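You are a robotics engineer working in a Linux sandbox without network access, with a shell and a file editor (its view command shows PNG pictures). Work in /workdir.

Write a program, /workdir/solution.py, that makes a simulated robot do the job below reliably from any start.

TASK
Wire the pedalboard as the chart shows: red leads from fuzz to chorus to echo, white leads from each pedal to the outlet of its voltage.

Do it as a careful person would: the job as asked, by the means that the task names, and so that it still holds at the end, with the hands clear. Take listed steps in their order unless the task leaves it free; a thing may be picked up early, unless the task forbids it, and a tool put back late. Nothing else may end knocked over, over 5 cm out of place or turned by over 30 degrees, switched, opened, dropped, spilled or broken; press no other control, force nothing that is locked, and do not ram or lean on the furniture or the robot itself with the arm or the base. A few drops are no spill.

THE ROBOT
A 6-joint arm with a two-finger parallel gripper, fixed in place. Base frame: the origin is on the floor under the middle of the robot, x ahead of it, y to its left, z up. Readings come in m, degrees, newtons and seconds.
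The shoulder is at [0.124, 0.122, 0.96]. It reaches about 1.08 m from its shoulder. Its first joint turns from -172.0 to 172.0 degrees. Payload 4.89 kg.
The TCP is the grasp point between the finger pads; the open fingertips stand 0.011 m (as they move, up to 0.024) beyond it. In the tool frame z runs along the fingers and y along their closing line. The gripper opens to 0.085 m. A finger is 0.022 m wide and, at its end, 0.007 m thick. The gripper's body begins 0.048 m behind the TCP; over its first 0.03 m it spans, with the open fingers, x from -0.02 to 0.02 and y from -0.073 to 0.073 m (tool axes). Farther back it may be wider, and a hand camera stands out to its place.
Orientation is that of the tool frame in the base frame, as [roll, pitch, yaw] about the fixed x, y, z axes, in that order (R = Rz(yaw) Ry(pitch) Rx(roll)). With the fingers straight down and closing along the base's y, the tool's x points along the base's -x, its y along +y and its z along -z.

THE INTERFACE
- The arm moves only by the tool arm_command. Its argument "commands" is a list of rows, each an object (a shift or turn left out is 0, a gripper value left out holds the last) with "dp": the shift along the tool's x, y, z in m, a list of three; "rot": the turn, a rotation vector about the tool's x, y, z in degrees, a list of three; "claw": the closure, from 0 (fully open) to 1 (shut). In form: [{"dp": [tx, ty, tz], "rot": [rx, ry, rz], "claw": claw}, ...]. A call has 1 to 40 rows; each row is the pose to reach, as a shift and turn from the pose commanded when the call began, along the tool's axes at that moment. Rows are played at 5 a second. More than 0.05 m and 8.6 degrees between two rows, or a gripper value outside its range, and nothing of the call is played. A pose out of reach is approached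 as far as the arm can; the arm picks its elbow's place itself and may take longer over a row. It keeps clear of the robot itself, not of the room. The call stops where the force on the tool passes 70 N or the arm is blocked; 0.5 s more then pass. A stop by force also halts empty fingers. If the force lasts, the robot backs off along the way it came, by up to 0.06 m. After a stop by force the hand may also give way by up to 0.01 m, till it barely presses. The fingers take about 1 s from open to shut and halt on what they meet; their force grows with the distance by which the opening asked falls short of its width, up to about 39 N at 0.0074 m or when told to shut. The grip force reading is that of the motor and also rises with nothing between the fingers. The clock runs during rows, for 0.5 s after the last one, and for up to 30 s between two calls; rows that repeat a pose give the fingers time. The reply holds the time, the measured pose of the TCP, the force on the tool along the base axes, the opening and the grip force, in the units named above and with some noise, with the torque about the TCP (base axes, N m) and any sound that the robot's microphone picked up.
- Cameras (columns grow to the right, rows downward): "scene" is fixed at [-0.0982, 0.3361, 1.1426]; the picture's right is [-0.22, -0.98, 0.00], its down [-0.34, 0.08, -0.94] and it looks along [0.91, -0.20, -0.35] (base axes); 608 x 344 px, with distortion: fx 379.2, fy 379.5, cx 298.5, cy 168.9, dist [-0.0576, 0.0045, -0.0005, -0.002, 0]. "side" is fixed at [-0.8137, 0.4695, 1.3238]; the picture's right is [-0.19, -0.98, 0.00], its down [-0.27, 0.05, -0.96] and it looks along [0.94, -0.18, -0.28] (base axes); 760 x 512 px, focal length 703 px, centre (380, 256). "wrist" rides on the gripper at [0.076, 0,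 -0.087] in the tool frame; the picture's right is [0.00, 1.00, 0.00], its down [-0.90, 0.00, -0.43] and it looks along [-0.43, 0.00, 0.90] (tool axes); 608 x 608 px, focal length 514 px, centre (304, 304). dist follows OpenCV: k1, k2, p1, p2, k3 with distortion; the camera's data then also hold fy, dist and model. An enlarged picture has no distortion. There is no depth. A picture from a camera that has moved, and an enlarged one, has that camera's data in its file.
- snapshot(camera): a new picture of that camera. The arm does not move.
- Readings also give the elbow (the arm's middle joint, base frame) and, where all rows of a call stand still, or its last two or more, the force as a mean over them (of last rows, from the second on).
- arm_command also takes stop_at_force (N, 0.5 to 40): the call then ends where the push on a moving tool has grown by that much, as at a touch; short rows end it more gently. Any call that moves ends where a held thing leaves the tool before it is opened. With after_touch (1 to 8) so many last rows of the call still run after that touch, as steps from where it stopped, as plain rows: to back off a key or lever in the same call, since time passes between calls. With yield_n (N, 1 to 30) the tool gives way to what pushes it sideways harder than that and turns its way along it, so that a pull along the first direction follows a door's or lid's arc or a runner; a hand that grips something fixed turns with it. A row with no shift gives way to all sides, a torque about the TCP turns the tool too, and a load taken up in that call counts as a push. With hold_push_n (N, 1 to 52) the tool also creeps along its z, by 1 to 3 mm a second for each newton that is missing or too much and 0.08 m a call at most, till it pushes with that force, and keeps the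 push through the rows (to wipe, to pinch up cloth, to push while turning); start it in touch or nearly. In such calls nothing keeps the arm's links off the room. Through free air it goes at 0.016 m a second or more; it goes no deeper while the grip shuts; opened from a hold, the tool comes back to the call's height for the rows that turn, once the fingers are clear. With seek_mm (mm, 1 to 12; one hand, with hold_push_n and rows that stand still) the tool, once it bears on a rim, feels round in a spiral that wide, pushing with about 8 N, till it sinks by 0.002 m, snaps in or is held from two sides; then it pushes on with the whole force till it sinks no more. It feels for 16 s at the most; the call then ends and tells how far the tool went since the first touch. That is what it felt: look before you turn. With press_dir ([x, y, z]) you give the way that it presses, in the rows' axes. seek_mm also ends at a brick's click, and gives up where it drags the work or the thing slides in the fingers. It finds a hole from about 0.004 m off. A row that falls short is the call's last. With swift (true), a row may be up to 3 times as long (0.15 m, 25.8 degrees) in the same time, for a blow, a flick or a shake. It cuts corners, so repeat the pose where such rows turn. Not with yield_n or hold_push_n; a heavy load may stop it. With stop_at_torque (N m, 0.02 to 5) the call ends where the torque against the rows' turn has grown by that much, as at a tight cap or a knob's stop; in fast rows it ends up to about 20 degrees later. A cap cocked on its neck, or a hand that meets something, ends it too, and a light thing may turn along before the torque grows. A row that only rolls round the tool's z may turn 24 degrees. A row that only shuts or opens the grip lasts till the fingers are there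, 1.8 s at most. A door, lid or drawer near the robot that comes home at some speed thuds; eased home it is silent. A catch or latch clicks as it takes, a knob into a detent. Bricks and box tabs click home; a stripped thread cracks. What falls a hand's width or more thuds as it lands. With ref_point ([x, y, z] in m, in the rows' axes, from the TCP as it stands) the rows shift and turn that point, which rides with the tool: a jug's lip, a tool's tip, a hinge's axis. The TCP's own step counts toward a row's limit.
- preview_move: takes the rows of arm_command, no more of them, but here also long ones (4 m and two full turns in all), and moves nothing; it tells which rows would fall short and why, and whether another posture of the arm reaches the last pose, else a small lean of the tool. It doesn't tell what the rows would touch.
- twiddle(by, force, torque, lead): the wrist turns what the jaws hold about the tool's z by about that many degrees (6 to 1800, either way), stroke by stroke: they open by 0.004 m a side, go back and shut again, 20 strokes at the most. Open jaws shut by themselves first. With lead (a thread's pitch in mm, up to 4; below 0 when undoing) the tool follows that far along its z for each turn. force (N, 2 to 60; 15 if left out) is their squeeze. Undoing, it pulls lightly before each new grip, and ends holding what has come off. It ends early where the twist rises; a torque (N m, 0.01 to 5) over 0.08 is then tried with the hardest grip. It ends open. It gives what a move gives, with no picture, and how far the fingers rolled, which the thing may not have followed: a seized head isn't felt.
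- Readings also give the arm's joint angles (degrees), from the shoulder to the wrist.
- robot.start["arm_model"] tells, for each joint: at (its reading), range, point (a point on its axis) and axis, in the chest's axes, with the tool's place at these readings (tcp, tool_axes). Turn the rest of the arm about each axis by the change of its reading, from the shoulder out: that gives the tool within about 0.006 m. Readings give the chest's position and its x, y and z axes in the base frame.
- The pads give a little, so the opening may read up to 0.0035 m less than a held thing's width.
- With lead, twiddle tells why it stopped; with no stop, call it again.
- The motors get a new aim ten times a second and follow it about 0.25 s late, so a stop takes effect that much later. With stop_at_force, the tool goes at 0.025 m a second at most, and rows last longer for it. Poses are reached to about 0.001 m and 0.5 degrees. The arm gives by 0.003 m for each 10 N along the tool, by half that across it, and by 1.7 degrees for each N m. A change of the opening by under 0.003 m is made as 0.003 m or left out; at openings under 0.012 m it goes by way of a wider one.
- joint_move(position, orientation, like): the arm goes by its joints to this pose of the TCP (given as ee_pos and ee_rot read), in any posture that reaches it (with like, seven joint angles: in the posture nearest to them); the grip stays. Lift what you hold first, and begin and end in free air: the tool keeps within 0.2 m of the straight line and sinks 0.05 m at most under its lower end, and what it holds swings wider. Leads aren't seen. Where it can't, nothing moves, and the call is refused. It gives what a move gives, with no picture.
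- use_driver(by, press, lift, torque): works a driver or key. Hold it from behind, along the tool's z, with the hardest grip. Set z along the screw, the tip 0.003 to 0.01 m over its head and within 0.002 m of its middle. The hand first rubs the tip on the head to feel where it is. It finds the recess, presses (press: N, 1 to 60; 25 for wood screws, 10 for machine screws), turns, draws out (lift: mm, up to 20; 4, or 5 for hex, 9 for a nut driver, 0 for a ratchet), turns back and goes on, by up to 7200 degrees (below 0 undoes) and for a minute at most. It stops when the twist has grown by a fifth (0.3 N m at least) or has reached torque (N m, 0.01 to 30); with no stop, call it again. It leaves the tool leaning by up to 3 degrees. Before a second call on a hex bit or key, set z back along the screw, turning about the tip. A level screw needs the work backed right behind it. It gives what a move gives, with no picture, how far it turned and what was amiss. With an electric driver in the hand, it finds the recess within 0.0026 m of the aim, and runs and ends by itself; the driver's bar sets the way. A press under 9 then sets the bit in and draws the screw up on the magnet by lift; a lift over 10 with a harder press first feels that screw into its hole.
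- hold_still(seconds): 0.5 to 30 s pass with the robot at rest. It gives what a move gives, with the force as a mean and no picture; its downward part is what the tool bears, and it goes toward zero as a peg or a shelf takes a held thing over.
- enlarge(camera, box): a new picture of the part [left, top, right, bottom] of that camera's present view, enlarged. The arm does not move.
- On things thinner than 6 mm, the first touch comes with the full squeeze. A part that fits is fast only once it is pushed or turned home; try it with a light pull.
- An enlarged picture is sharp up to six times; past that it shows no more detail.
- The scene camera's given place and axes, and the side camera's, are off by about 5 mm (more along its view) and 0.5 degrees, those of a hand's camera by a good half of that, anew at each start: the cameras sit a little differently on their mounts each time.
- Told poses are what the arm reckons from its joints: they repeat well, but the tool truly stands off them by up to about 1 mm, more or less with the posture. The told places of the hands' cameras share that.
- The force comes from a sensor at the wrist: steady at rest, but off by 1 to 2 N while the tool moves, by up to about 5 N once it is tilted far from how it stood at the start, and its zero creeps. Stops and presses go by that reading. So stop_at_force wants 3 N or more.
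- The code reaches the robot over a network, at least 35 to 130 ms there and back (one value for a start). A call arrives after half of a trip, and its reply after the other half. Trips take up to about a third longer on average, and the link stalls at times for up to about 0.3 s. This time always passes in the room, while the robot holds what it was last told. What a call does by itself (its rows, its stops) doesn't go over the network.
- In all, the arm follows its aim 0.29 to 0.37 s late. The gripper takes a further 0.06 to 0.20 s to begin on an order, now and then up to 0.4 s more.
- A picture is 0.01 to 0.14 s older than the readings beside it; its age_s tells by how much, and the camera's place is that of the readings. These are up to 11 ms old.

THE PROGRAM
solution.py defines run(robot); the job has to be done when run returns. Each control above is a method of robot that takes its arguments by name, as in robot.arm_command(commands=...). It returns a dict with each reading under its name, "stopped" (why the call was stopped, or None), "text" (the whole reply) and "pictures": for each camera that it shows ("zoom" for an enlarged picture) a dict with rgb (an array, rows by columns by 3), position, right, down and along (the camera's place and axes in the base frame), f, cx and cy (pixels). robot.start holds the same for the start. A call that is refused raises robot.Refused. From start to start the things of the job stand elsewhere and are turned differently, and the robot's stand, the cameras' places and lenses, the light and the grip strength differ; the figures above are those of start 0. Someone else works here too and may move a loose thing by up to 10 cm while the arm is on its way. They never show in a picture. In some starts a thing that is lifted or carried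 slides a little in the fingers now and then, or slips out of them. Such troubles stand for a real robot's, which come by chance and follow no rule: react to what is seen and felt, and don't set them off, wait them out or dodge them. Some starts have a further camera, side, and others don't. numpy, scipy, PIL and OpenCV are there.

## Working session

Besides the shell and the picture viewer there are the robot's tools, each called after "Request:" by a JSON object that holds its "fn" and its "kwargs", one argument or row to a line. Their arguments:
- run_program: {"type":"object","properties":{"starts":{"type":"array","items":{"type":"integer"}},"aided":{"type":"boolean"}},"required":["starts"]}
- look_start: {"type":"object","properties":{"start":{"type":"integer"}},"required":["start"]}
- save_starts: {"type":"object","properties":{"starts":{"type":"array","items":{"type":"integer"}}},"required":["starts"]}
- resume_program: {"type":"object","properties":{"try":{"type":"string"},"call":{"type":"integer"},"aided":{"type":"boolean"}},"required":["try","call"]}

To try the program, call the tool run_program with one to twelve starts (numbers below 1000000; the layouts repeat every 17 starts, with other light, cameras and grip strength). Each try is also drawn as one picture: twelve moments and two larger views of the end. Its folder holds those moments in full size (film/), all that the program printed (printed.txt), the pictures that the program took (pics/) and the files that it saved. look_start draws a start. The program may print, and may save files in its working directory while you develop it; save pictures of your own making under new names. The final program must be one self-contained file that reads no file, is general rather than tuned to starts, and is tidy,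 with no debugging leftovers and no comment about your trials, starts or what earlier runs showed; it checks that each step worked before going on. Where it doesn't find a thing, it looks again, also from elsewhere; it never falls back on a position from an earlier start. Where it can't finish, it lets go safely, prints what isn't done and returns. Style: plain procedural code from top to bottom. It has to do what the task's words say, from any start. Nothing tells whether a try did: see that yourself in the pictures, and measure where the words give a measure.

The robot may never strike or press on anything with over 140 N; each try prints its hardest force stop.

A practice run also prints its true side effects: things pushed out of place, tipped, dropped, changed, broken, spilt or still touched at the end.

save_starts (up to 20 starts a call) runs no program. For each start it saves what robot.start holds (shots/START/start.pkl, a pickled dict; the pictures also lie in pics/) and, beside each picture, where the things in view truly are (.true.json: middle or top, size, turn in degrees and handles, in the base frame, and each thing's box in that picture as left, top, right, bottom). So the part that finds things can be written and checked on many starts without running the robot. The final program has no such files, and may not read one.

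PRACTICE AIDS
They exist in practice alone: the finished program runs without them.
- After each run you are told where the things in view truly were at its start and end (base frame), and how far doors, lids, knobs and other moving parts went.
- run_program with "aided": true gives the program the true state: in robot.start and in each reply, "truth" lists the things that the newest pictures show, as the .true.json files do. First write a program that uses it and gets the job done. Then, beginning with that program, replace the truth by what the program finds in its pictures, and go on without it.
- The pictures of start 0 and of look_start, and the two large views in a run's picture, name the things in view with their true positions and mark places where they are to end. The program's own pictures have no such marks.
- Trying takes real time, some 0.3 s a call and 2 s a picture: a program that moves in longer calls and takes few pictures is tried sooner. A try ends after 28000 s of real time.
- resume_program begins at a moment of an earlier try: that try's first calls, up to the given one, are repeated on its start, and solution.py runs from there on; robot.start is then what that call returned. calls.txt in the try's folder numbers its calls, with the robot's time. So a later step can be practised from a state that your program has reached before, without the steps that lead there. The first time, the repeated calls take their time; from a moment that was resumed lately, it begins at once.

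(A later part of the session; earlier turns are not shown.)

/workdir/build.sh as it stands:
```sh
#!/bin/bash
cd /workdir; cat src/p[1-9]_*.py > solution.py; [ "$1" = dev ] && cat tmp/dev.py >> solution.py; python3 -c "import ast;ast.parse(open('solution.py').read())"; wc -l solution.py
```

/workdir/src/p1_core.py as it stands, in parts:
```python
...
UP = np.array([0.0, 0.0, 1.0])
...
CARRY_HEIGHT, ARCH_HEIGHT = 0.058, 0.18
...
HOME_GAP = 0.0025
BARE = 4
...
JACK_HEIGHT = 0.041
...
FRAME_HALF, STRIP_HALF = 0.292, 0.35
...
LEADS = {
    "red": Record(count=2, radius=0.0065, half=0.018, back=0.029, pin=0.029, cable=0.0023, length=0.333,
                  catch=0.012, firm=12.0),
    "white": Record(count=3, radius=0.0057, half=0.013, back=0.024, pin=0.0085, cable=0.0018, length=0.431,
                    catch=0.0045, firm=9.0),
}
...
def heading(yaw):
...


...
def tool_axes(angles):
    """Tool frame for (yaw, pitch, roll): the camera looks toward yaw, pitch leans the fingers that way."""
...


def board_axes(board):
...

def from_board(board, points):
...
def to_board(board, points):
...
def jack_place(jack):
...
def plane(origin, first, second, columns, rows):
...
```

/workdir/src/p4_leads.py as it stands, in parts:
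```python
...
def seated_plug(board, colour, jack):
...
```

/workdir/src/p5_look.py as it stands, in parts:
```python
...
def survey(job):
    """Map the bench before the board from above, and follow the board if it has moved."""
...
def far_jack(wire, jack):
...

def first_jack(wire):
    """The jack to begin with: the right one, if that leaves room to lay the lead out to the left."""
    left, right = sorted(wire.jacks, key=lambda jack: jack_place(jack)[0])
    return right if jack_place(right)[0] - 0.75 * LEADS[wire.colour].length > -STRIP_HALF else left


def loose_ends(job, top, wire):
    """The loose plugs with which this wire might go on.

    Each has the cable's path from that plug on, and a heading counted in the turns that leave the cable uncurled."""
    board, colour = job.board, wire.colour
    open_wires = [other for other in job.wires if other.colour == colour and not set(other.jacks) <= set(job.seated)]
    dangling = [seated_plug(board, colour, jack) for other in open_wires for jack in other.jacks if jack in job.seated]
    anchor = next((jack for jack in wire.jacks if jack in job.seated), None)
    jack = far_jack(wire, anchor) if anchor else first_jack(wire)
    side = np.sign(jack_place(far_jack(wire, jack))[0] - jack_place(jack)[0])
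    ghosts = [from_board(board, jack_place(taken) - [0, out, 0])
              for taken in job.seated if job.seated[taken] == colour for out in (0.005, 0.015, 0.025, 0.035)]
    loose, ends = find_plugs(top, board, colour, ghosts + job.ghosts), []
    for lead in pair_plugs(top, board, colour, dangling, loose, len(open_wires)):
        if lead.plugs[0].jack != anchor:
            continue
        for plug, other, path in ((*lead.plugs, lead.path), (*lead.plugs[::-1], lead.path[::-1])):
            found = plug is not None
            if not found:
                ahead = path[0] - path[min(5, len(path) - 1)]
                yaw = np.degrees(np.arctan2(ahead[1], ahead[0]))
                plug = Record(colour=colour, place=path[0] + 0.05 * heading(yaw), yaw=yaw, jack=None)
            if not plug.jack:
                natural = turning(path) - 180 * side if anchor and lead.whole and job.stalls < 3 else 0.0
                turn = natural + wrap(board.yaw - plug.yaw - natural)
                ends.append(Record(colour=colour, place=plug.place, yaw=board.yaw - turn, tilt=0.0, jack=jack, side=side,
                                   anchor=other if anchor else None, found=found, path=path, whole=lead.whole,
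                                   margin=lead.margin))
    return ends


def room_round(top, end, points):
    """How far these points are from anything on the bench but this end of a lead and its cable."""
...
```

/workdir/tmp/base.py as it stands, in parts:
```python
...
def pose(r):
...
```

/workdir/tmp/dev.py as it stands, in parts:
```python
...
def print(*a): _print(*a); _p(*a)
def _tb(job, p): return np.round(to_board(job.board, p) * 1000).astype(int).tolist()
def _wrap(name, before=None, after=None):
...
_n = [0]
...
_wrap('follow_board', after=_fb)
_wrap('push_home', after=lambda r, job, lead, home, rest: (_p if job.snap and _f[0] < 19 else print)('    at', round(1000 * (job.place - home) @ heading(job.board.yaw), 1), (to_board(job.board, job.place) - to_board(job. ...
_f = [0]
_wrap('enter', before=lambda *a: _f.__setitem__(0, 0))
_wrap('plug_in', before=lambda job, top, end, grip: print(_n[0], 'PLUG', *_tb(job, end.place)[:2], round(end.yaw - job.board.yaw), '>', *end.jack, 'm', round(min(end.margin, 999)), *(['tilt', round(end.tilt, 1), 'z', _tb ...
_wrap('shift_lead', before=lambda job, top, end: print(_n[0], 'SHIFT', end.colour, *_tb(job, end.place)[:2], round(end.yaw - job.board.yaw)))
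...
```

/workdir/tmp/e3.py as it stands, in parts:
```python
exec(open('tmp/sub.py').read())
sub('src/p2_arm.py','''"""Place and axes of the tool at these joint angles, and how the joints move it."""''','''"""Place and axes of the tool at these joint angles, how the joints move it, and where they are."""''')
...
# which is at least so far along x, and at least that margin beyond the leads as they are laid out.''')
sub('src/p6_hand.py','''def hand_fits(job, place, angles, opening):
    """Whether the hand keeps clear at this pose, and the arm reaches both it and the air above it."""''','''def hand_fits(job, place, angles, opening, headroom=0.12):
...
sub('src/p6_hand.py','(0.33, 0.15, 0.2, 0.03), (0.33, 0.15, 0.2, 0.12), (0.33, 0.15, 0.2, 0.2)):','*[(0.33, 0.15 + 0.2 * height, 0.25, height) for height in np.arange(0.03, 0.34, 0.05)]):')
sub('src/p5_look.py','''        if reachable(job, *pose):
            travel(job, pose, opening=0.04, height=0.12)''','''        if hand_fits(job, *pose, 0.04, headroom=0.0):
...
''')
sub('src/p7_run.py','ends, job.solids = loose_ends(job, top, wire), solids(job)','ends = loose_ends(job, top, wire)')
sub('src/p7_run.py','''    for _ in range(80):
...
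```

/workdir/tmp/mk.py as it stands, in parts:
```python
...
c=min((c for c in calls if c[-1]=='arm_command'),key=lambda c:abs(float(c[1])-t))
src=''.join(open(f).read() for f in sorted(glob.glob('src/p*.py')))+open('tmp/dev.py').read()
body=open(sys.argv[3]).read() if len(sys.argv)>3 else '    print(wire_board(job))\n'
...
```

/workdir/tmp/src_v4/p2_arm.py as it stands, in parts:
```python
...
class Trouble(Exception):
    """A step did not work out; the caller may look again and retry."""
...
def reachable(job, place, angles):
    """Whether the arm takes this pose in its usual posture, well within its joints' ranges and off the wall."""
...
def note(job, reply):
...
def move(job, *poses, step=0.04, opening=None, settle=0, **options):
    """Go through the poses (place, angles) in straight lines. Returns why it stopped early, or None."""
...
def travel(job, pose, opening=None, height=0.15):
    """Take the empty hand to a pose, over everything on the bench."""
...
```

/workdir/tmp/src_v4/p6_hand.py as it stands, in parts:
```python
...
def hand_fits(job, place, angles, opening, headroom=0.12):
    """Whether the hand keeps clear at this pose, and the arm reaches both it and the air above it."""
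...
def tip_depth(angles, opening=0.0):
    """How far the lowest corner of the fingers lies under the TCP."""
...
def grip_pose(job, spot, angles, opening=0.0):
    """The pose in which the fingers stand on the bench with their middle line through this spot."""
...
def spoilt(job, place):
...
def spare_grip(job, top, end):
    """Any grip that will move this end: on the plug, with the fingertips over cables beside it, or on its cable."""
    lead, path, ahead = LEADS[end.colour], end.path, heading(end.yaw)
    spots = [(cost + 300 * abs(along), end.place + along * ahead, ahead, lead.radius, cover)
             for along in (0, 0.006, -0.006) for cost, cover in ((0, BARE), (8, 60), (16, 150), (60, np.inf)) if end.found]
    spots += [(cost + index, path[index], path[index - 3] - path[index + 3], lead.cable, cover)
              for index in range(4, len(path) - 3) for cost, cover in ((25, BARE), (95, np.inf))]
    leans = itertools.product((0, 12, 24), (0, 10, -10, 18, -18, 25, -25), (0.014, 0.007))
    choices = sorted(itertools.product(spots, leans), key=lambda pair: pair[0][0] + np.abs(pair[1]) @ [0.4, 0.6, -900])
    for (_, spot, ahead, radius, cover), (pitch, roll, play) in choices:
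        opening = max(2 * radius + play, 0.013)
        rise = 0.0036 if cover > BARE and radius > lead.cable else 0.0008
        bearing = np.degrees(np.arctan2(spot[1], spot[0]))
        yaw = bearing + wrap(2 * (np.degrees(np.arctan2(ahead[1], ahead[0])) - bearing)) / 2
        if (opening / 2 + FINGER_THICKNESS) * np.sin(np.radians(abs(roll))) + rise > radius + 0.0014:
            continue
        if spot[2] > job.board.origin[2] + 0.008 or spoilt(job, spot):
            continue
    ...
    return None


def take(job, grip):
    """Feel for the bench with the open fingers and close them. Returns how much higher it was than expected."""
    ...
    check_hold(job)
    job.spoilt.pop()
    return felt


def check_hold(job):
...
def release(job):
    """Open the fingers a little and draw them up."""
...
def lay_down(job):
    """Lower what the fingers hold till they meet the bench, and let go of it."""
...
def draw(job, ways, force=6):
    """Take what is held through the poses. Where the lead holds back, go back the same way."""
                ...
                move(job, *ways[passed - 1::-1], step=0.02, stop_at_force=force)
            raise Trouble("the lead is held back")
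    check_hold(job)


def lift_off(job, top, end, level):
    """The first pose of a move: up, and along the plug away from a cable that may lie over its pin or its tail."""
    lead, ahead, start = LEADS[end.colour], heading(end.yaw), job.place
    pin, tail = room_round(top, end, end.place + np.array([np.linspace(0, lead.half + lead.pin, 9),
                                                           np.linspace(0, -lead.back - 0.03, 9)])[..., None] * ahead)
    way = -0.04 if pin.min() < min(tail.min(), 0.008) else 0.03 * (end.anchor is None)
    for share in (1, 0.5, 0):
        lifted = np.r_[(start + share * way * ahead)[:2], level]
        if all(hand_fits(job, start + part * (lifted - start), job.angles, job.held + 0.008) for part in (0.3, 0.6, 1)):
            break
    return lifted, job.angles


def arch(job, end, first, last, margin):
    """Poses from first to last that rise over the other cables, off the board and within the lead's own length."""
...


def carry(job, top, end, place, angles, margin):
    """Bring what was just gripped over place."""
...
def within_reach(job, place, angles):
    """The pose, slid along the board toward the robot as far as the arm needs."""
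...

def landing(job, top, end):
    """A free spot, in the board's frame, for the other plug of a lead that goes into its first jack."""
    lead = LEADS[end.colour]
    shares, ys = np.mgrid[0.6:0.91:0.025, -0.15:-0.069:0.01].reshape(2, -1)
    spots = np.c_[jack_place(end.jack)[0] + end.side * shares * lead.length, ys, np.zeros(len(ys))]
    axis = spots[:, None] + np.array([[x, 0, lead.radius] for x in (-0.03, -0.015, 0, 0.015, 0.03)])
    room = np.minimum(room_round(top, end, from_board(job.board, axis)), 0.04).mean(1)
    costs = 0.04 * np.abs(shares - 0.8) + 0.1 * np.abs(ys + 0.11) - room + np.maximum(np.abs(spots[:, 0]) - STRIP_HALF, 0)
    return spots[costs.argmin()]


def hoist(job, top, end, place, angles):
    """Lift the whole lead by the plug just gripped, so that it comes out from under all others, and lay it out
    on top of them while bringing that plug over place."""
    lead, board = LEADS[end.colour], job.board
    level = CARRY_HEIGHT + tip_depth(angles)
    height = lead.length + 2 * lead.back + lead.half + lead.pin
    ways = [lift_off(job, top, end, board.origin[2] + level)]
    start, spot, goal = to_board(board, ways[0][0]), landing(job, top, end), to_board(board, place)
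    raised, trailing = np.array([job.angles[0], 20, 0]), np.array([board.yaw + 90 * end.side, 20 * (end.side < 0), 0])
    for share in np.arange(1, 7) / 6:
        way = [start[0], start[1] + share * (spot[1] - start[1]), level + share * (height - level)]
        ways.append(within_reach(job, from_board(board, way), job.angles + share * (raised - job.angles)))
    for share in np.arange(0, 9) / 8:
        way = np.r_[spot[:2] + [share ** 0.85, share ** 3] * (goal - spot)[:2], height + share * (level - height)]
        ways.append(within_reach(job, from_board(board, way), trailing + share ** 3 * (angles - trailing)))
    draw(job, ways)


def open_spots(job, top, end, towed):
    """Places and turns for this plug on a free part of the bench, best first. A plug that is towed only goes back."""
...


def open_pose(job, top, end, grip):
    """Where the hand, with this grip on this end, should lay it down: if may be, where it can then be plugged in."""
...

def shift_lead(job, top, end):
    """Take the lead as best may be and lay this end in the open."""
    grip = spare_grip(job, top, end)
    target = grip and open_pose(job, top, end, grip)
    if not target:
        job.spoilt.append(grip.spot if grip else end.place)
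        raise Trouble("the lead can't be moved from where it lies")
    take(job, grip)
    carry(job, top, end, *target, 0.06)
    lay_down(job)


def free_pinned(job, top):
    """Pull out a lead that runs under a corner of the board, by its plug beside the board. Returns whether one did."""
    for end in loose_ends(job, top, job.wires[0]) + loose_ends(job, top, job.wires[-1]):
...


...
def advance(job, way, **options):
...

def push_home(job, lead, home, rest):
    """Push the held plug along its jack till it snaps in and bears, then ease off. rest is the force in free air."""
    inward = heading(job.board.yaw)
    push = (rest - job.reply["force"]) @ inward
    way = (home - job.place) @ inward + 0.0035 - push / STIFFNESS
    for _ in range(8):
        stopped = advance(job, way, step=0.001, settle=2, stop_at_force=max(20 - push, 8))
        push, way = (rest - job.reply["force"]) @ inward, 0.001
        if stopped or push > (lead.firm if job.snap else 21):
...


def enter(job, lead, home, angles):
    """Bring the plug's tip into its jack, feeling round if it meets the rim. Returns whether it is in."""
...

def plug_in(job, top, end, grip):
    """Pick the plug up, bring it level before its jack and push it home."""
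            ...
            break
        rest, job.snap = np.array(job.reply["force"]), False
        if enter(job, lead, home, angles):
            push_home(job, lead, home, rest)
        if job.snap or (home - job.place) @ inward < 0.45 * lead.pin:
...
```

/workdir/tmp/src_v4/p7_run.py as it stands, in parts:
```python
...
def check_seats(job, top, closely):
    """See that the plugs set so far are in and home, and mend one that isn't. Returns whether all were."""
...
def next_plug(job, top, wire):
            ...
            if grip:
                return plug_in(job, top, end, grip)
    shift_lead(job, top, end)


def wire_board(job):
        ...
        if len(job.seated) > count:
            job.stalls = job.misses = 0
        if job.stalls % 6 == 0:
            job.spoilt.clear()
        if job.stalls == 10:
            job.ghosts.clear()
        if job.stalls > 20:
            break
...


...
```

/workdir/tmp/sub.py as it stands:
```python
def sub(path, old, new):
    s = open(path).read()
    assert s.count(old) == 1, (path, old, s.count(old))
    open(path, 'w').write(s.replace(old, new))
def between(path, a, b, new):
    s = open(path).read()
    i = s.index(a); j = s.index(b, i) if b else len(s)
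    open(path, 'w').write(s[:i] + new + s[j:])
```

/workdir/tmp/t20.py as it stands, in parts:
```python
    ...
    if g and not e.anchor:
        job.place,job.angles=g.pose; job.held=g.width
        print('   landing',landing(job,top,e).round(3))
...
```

```bash
cd /workdir && python3 - <<'E'
exec(open('tmp/sub.py').read())
P='src/p6_hand.py'
sub(P,'''    """Any grip that will move this end: on the plug, with the fingertips over cables beside it, or on its cable."""''',
'''    """Any grip that will move this end: on the plug, if need be with the fingertips over cables beside it,
    or on the cable of a lead that is wholly loose."""''')
sub(P,'''              for index in range(4, len(path) - 3) for cost, cover in ((25, BARE), (95, np.inf))]''',
'''              for index in range(4, len(path) // 2) for cost, cover in ((25, BARE),) if end.whole and not end.anchor]''')
sub(P,'''    spots += [(cost + index, path[index], path[index - 3] - path[index + 3], lead.cable, cover)
              for index in range(4, len(path) // 2) for cost, cover in ((25, BARE),) if end.whole and not end.anchor]''',
'''    spots += [(25 + index, path[index], path[index - 3] - path[index + 3], lead.cable, BARE)
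              for index in range(4, len(path) // 2) if end.whole and not end.anchor]''')
between(P,'def lift_off(','def arch(','''def lift_off(job, top, end, level):
    """The first pose of a move: up, and back from under a cable that may lie over the plug's pin."""
    lead, ahead, start = LEADS[end.colour], heading(end.yaw), job.place
    pin, tail = room_round(top, end, end.place + np.array([np.linspace(0, lead.half + lead.pin, 9),
                                                           np.linspace(0, -lead.back - 0.03, 9)])[..., None] * ahead)
    for way in (0.04, 0.02, 0) if pin.min() < min(tail.min(), 0.008) else (0,):
        lifted = np.r_[(start - way * ahead)[:2], level]
        if all(hand_fits(job, start + part * (lifted - start), job.angles, job.held + 0.008) for part in (0.3, 0.6, 1)):
            break
    return lifted, job.angles


''')
between(P,'def landing(','def open_spots(','''def landing(job, top, end):
    """A free spot, in the board's frame, for the other plug of a lead that goes into its first jack:
    as far to the left as the lead is long, or to the right from the leftmost jacks."""
    lead, x = LEADS[end.colour], jack_place(end.jack)[0]
    span = 0.8 * lead.length * (1 if end.jack[0] == "fuzz" else -1)
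    x, ys = max(x + span, -STRIP_HALF), np.arange(-0.15, -0.069, 0.01)
    lines = plane(from_board(job.board, [x, 0, lead.radius]), *board_axes(job.board).T[:2], np.linspace(0.1, -0.25, 9) * span, ys)
    room = np.minimum(room_round(top, end, lines), 0.03).mean(1)
    return np.array([x, ys[np.argmax(room - 0.25 * np.abs(ys + 0.11))], 0])


def hoist(job, top, end, place, angles):
    """Lift the whole lead by the plug just gripped, so that it comes out from under all others, and lay it out
    on top of them while bringing that plug over place. The way down is a quarter ellipse, which keeps the cable taut."""
    lead, board = LEADS[end.colour], job.board
    level = CARRY_HEIGHT + tip_depth(angles)
    rise = (lead.length + 2 * lead.back + lead.half + lead.pin - level) * UP
    first = lift_off(job, top, end, board.origin[2] + level)
    start, spot, goal = to_board(board, first[0]), landing(job, top, end) + level * UP, to_board(board, place)
    over = np.r_[start[0], spot[1:]] + rise
    raised, trailing = np.array([job.angles[0], 10, 0]), np.array([board.yaw - 90 * np.sign(goal[0] - spot[0]), 10, 0])
    ways = [(start + share * (over - start), job.angles + share * (raised - job.angles)) for share in np.arange(1, 7) / 6]
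    ways += [(over + share * (spot + rise - over), raised + share * (trailing - raised)) for share in np.arange(1, 4) / 3]
    for high, far, _ in map(heading, range(15, 91, 15)):
        ways.append((spot + [far, (1 - high) ** 2, 0] * (goal - spot) + high * rise, angles + high ** 0.5 * (trailing - angles)))
    draw(job, [first] + [within_reach(job, from_board(board, way), turn) for way, turn in ways])


''')
between(P,'def shift_lead(','def free_pinned(','''def shift_lead(job, top, end):
    """Take the lead as best may be and lay this end in the open. Returns whether there was a way."""
    grip = spare_grip(job, top, end)
    target = grip and open_pose(job, top, end, grip)
    if not target:
        job.spoilt.append(grip.spot if grip else end.place)
        return False
    take(job, grip)
    carry(job, top, end, *target, 0.06)
    lay_down(job)
    return True


''')
between(P,'def plug_in(',None,'''def plug_in(job, top, end, middle, pitch):
    """Bring the held plug, whose middle is given, level before its jack and push it home with the hand so pitched."""
    lead, board, inward = LEADS[end.colour], job.board, heading(job.board.yaw)
    offset = job.axes.T @ (middle - job.place) * [1, 0, 1]
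    for attempt, (rise, tilt) in enumerate(((0.0, 0), (0.004, 5), (-0.003, -3))):
        angles = np.array([board.yaw, pitch + tilt, 0])
        home = seated_plug(board, end.colour, end.jack).place - tool_axes(angles) @ offset + rise * UP
        before = home - (lead.pin + 0.012) * inward
        if attempt == 0 and end.anchor:
            carry(job, top, end, before - 0.006 * inward, angles, lead.pin + lead.half + 0.02)
        elif attempt == 0:
            hoist(job, top, end, before - 0.006 * inward, angles)
        if move(job, (before, angles), step=0.01, settle=2, stop_at_force=8):
            break
        rest, job.snap = np.array(job.reply["force"]), False
        if enter(job, lead, home, angles):
            push_home(job, lead, home, rest)
        if job.snap or (home - job.place) @ inward < 0.45 * lead.pin:
            job.seated[end.jack] = end.colour
            job.snapped = job.snapped - {end.jack} | ({end.jack} if job.snap else set())
            job.allowed[end.jack] = HOME_GAP if job.snap else -np.inf
            return release(job)
        advance(job, (before - job.place) @ inward, step=0.005, stop_at_force=25)
    job.misses += 1
    move(job, (job.place - 0.05 * inward + 0.02 * UP, job.angles), step=0.02, stop_at_force=8)
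    raise Trouble("the plug did not go into its jack")


def take_seated(job, jack, gap):
    """Close the fingers on the plug that stands so far out of this jack. Returns whether they hold its body."""
    lead, board, inward = LEADS[job.seated[jack]], job.board, heading(job.board.yaw)
    spot = from_board(board, jack_place(jack) - [0, max(gap, 0) + 0.018, JACK_HEIGHT - lead.radius])
    poses = [grip_pose(job, spot, (board.yaw, pitch, 0)) for pitch in (3, 11, 19, 27)]
    poses = [(place + (JACK_HEIGHT - lead.radius) * UP, angles) for place, angles in poses]
    place, angles = next((pose for pose in poses if reachable(job, pose[0] + 0.03 * inward, pose[1])), poses[-1])
    travel(job, (place + 0.04 * UP, angles), opening=2 * lead.radius + 0.011)
    if move(job, (place, angles), step=0.004, settle=2, stop_at_force=5):
        raise Trouble("the fingers met something beside the plug")
    job.rest, job.snap = np.array(job.reply["force"]), False
    note(job, job.robot.arm_command(commands=[{"claw": 1.0}] * 3))
    return job.reply["grip_width"] > lead.radius


def press_again(job, jack, gap):
    """Grip a plug that isn't surely home and push it in. One that has snapped in before and won't move is home."""
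    lead, inward = LEADS[job.seated[jack]], heading(job.board.yaw)
    job.allowed[jack] = max(job.allowed[jack], HOME_GAP) + 0.002 * (jack in job.snapped)
    if take_seated(job, jack, gap):
        home = job.place + gap * inward
        push_home(job, lead, home, job.rest)
        if job.snap:
            job.snapped.add(jack)
        if jack in job.snapped:
            job.allowed[jack] = HOME_GAP + max((home - job.place) @ inward + 0.002, 0) * (not job.snap)
    elif jack not in job.snapped or job.reply["grip_width"] < lead.cable:
        del job.seated[jack]
    release(job)


def lay_out_again(job, top, end):
    """Draw the seated plug of a lead whose other end can't be taken, lay the lead out anew and put the plug back."""
    lead, plug, inward = LEADS[end.colour], end.anchor, heading(job.board.yaw)
    if not take_seated(job, plug.jack, 0.0):
        release(job)
        raise Trouble("the seated plug was not gripped")
    middle = plug.place - job.place
    if advance(job, -0.02, step=0.002, stop_at_force=22) or advance(job, -lead.pin, step=0.005, stop_at_force=8):
        release(job)
        raise Trouble("the seated plug does not come out")
    job.held = 2 * lead.radius
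    del job.seated[plug.jack]
    first = Record(colour=end.colour, place=job.place + middle, yaw=plug.yaw, jack=plug.jack, anchor=None, path=end.path[::-1])
    plug_in(job, top, first, first.place, job.angles[1])
''')
sub(P,'def push_home(job, lead, home, rest):','def push_home(job, lead, home):')
sub(P,'''then ease off. rest is the force in free air."""''','''then ease off."""''')
sub(P,'''    push = (rest - job.reply["force"]) @ inward
''','''    push = (job.rest - job.reply["force"]) @ inward
''')
sub(P,'''        push, way = (rest - job.reply["force"]) @ inward, 0.001''','''        push, way = (job.rest - job.reply["force"]) @ inward, 0.001''')
sub(P,'''        rest, job.snap = np.array(job.reply["force"]), False
        if enter(job, lead, home, angles):
            push_home(job, lead, home, rest)''','''        job.rest, job.snap = np.array(job.reply["force"]), False
        if enter(job, lead, home, angles):
            push_home(job, lead, home)''')
sub(P,'push_home(job, lead, home, job.rest)','push_home(job, lead, home)')
sub(P,'''    job.spoilt.pop()
    return felt''','''    return felt''')
sub(P,'''            raise Trouble("the lead is held back")
    check_hold(job)
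''','''            raise Trouble("the lead is held back")
    check_hold(job)
    job.spoilt[-1:] = []
''')
P='src/p5_look.py'
between(P,'def first_jack(','def loose_ends(','')
sub(P,'''    jack = far_jack(wire, anchor) if anchor else first_jack(wire)
''','''    jack = far_jack(wire, anchor) if anchor else max(wire.jacks, key=lambda jack: jack_place(jack)[0])
''')
sub(P,'''jack=jack, side=side,
                                   anchor=other if anchor else None, found=found, path=path, whole=lead.whole,
                                   margin=lead.margin))''','''jack=jack, path=path,
                                   anchor=other if anchor else None, found=found, whole=lead.whole, margin=lead.margin))''')
P='src/p7_run.py'
sub(P,'''                return plug_in(job, top, end, grip)
    shift_lead(job, top, end)
''','''                return plug_in(job, top, end, end.place + take(job, grip) * UP, grip.pose[1][1] + end.tilt)
    if end.anchor and job.stalls % 4 == 3 or not shift_lead(job, top, end):
        if not end.anchor:
            raise Trouble("the lead can't be moved from where it lies")
        lay_out_again(job, top, end)
''')
sub(P,'''            job.stalls = job.misses = 0
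        if job.stalls % 6 == 0:
            job.spoilt.clear()
        if job.stalls == 10:
            job.ghosts.clear()
''','''            job.stalls = job.misses = 0
        if job.stalls % 6 == 0:
            job.spoilt, job.ghosts = [], []
''')
P='tmp/dev.py'
sub(P,"lambda r, job, lead, home, rest:","lambda r, job, lead, home:")
sub(P,"before=lambda job, top, end, grip: print(_n[0], 'PLUG'","before=lambda job, top, end, *a: print(_n[0], 'PLUG'")
sub(P,"'m', round(min(end.margin, 999)), *(['tilt', round(end.tilt, 1), 'z', _tb(job, end.place)[2]] if end.tilt or _tb(job, end.place)[2] > 7 else [])","'m', round(min(getattr(end, 'margin', 0), 999)), *(['tilt', round(getattr(end, 'tilt', 0), 1), 'z', _tb(job, end.place)[2]] if getattr(end, 'tilt', 0) or _tb(job, end.place)[2] > 7 else [])")
open(P,'a').write("_wrap('lay_out_again', before=lambda job, top, end: print(_n[0], 'REPLUG', end.anchor.jack, end.found))\n")
sub('tmp/t20.py',"job.held=g.width","job.held=g.width")
E
grep -n "spoilt" src/*.py; python3 tmp/t20.py 019_start31/01 019_start31/14 018_start28/03
```

```text
src/p2_arm.py:134:                 ghosts=[], spoilt=[], held=None, rest=None, snap=False, stalls=0, misses=0)
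src/p6_hand.py:48:def spoilt(job, place):
src/p6_hand.py:49:    return any(np.linalg.norm((place - other)[:2]) < 0.012 for other in job.spoilt)
src/p6_hand.py:55:    if not end.found or spoilt(job, end.place):
src/p6_hand.py:89:        if spot[2] > job.board.origin[2] + 0.008 or spoilt(job, spot):
src/p6_hand.py:102:    job.spoilt.append(grip.spot)
src/p6_hand.py:147:    job.spoilt[-1:] = []
src/p6_hand.py:234:    for place, reach in [(place, 0.03) for place in job.spoilt] + [(end.place, min(0.02 + 0.015 * job.stalls, 0.08))]:
src/p6_hand.py:260:        job.spoilt.append(grip.spot if grip else end.place)
src/p7_run.py:26:            + 0.5 * spoilt(job, end.place) + 0.5 * (not end.whole) + 2.0 * (not end.found))
src/p7_run.py:80:            job.spoilt, job.ghosts = [], []
019_start31/01
    [-279.  -88.] 97 True True ('chorus', -1) 0.28 True
    [102. -35.] -82 True True ('chorus', -1) 0.69 False
    [-169. -112.] 100 True True ('chorus', -1) 0.84 False
    [210. -48.] -80 True True ('chorus', -1) 0.34 True
   landing [-0.231 -0.08   0.   ]
       [-280.  -88.   83.] [97.  3.  0.] True
       [-280.  -86.  142.] [97.  4.  0.] True
       [-280.  -85.  201.] [97.  5.  0.] True
       [-280.  -84.  260.] [97.  6.  0.] True
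       [-280.  -83.  320.] [97.  8.  0.] True
       [-280.  -81.  379.] [97.  9.  0.] True
       [-280.  -80.  438.] [97. 10.  0.] True
       [-264.  -80.  438.] [35. 10.  0.] True
       [-248.  -80.  438.] [-28.  10.   0.] True
       [-231.  -80.  438.] [-90.  10.   0.] True
       [-162.  -80.  426.] [-88.  10.   0.] True
       [-98. -80. 390.] [-84.  10.   0.] True
       [-43. -79. 334.] [-76.   9.   0.] True
       [ -1. -76. 260.] [-64.   8.   0.] True
       [ 26. -72. 175.] [-46.   7.   0.] True
       [ 35. -65.  83.] [-0.  3.  0.] True
019_start31/14
    [-297. -171.] 91 True True ('supply', -1) 0.58 True
    [ 176. -154.] -89 True True ('supply', -1) 1.15 False
   landing [-0.35 -0.11  0.  ]
       [-293. -171.   83.] [91.  3.  0.] True
       [-293. -161.  152.] [91.  4.  0.] True
       [-293. -151.  222.] [91.  5.  0.] True
       [-293. -141.  292.] [91.  6.  0.] True
       [-293. -130.  361.] [91.  8.  0.] True
       [-293. -120.  431.] [91.  9.  0.] True
       [-293. -110.  500.] [91. 10.  0.] True
       [-312. -110.  500.] [31. 10.  0.] True
       [-331. -110.  500.] [-30.  10.   0.] True
       [-350. -110.  500.] [-90.  10.   0.] True
       [-287. -110.  486.] [-88.  10.   0.] True
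       [-228. -109.  445.] [-84.  10.   0.] True
       [-178. -106.  378.] [-76.   9.   0.] True
       [-140.  -99.  292.] [-64.   8.   0.] True
       [-115.  -85.  191.] [-46.   7.   0.] True
       [-107.  -65.   83.] [-0.  3.  0.] True
018_start28/03
    [-126. -116.] 24 True True ('fuzz', 1) 0.66 True
```

```bash
cd /workdir && python3 - <<'E'
exec(open('tmp/sub.py').read())
sub('src/p6_hand.py','''    check_hold(job)
    job.spoilt[-1:] = []
''','''    check_hold(job)
''')
E
cat > tmp/b1.py <<'E'
    top = survey(job)
    wire = next(wire for wire in job.wires if not set(wire.jacks) <= set(job.seated))
    end = loose_ends(job, top, wire)[0]
    lay_out_again(job, top, end)
    top = survey(job); check_seats(job, top, False); loose_ends(job, top, wire)
E
cat runs/019_start33/printed.txt | head -14 | cut -c1-120; python3 tmp/mk.py 019_start33 9 tmp/b1.py; grep -n "round" runs/019_start33/moves.txt | head -12
```

```text
1 PLUG -196 -69 95 > chorus -1 m 156
   land [-231. -110.]
2 PLUG -269 -139 83 > fuzz 1 m 158
3 PLUG 340 -59 -83 > echo -1 m 156
   land [-98. -70.]
4 PLUG -126 -90 65 > chorus 1 m 157 tilt 4.5 z 8
5 PLUG -255 -174 98 > echo 0 m 140
   land [-99. -80.]
6 PLUG -190 -108 77 > supply 0 m 114 tilt 2.8 z 6
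7 PLUG -106 -184 99 > chorus 0 m 144
   land [-274. -110.]
the plug is not where it seemed to be
9 SHIFT white -15 -250 -81
   w 11  -15 -250 [-40.   0.   0.] > -30 -175 -40
019_start33 call 292
27:--- round 1 t=39.9
73:--- round 2 t=142.0
108:--- round 3 t=203.7
154:--- round 4 t=315.1
189:--- round 5 t=385.9
231:--- round 6 t=488.2
265:--- round 7 t=548.6
308:--- round 8 t=650.8
316:--- round 9 t=668.8
334:--- round 10 t=697.8
352:--- round 11 t=727.2
361:--- round 12 t=739.9
```

```bash
cd /workdir && python3 tmp/mk.py 019_start33 8
```

```text
019_start33 call 286
```

Request:
{"fn": "resume_program", "kwargs": {
  "try": "019_start33",
  "call": 286
}}

```text
start 33: the program ran to its end; ended at 1030 s after 163 calls; force stops 0; side effects: none; picture: runs/022_start33/film.png
truly, at the start (base frame, m): patch lead middle [0.741, 0.282, 0.743]; patch plug middle [0.596, 0.42, 0.746], turned 49.0 degrees; patch plug middle [0.887, 0.144, 0.746], turned 48.0 degrees; patch lead middle [0.82, 0.145, 0.743]; patch plug middle [0.67, 0.279, 0.746], turned 51.0 degrees; patch plug middle [0.97, 0.012, 0.746], turned 50.0 degrees; power lead middle [0.663, 0.233, 0.742]; power plug middle [0.486, 0.389, 0.746], turned -131.0 degrees; power plug middle [0.84, 0.077, 0.746], turned -131.0 degrees; power lead middle [0.758, 0.12, 0.742]; power plug middle [0.577, 0.271, 0.746], turned -130.0 degrees; power lead middle [0.672, 0.129, 0.742]; power plug middle [0.507, 0.297, 0.746], turned -136.0 degrees; power plug middle [0.837, -0.04, 0.746], turned -136.0 degrees; humbucker middle [0.438, 0.791, 0.771], turned -45.0 degrees
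truly, at the end (base frame, m): patch lead middle [0.656, 0.298, 0.761]; patch plug middle [0.801, 0.281, 0.781], turned -108.0 degrees; patch plug middle [0.662, 0.44, 0.781], turned -47.0 degrees; patch lead middle [0.783, 0.133, 0.761]; patch plug middle [0.849, 0.226, 0.781], turned 132.0 degrees; patch plug middle [0.895, 0.174, 0.781], turned 13.0 degrees; power lead middle [0.74, 0.189, 0.761]; power plug middle [0.915, 0.143, 0.781], turned 132.0 degrees; power plug middle [0.728, 0.357, 0.781], turned -48.0 degrees; power lead middle [0.698, 0.208, 0.758]; power plug middle [0.821, 0.25, 0.781], turned 133.0 degrees; power plug middle [0.751, 0.33, 0.781], turned -50.0 degrees; power lead middle [0.579, 0.345, 0.757]; power plug middle [0.634, 0.464, 0.781], turned 129.0 degrees; power plug middle [0.704, 0.384, 0.781], turned 129.0 degrees; pedalboard middle [0.841, 0.362, 0.781], turned -49.0 degrees
1 SHIFT white -241 -222 92
1 REPLUG ('chorus', 0) False
     670.0 71 -39 60 w 0.0112 ['heard: pop'] 
1 PLUG 71 -41 0 > chorus 0 m 0 tilt 0 z 41
   land [-274. -110.]
     749.3 71 -23 60 w 0.0112 ['h: [0.0022, 0.0016, -0.0003]'] in row 10: it sank and bears again, or is 
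2 PLUG -228 -112 69 > supply 1 m 148 tilt -2.8 z 6
3 PLUG 301 -192 -87 > supply -1 m 149
   land [-350. -110.]
4 PLUG -355 -135 37 > fuzz 0 m 118
  gaps [-0.5, -3.5, -0.5, -0.7, -1.2, -1.2, -0.4, -3.2, -1.2, -0.2]
True
```

```bash
cd /workdir && ./build.sh dev
```

```text
1398 solution.py
```

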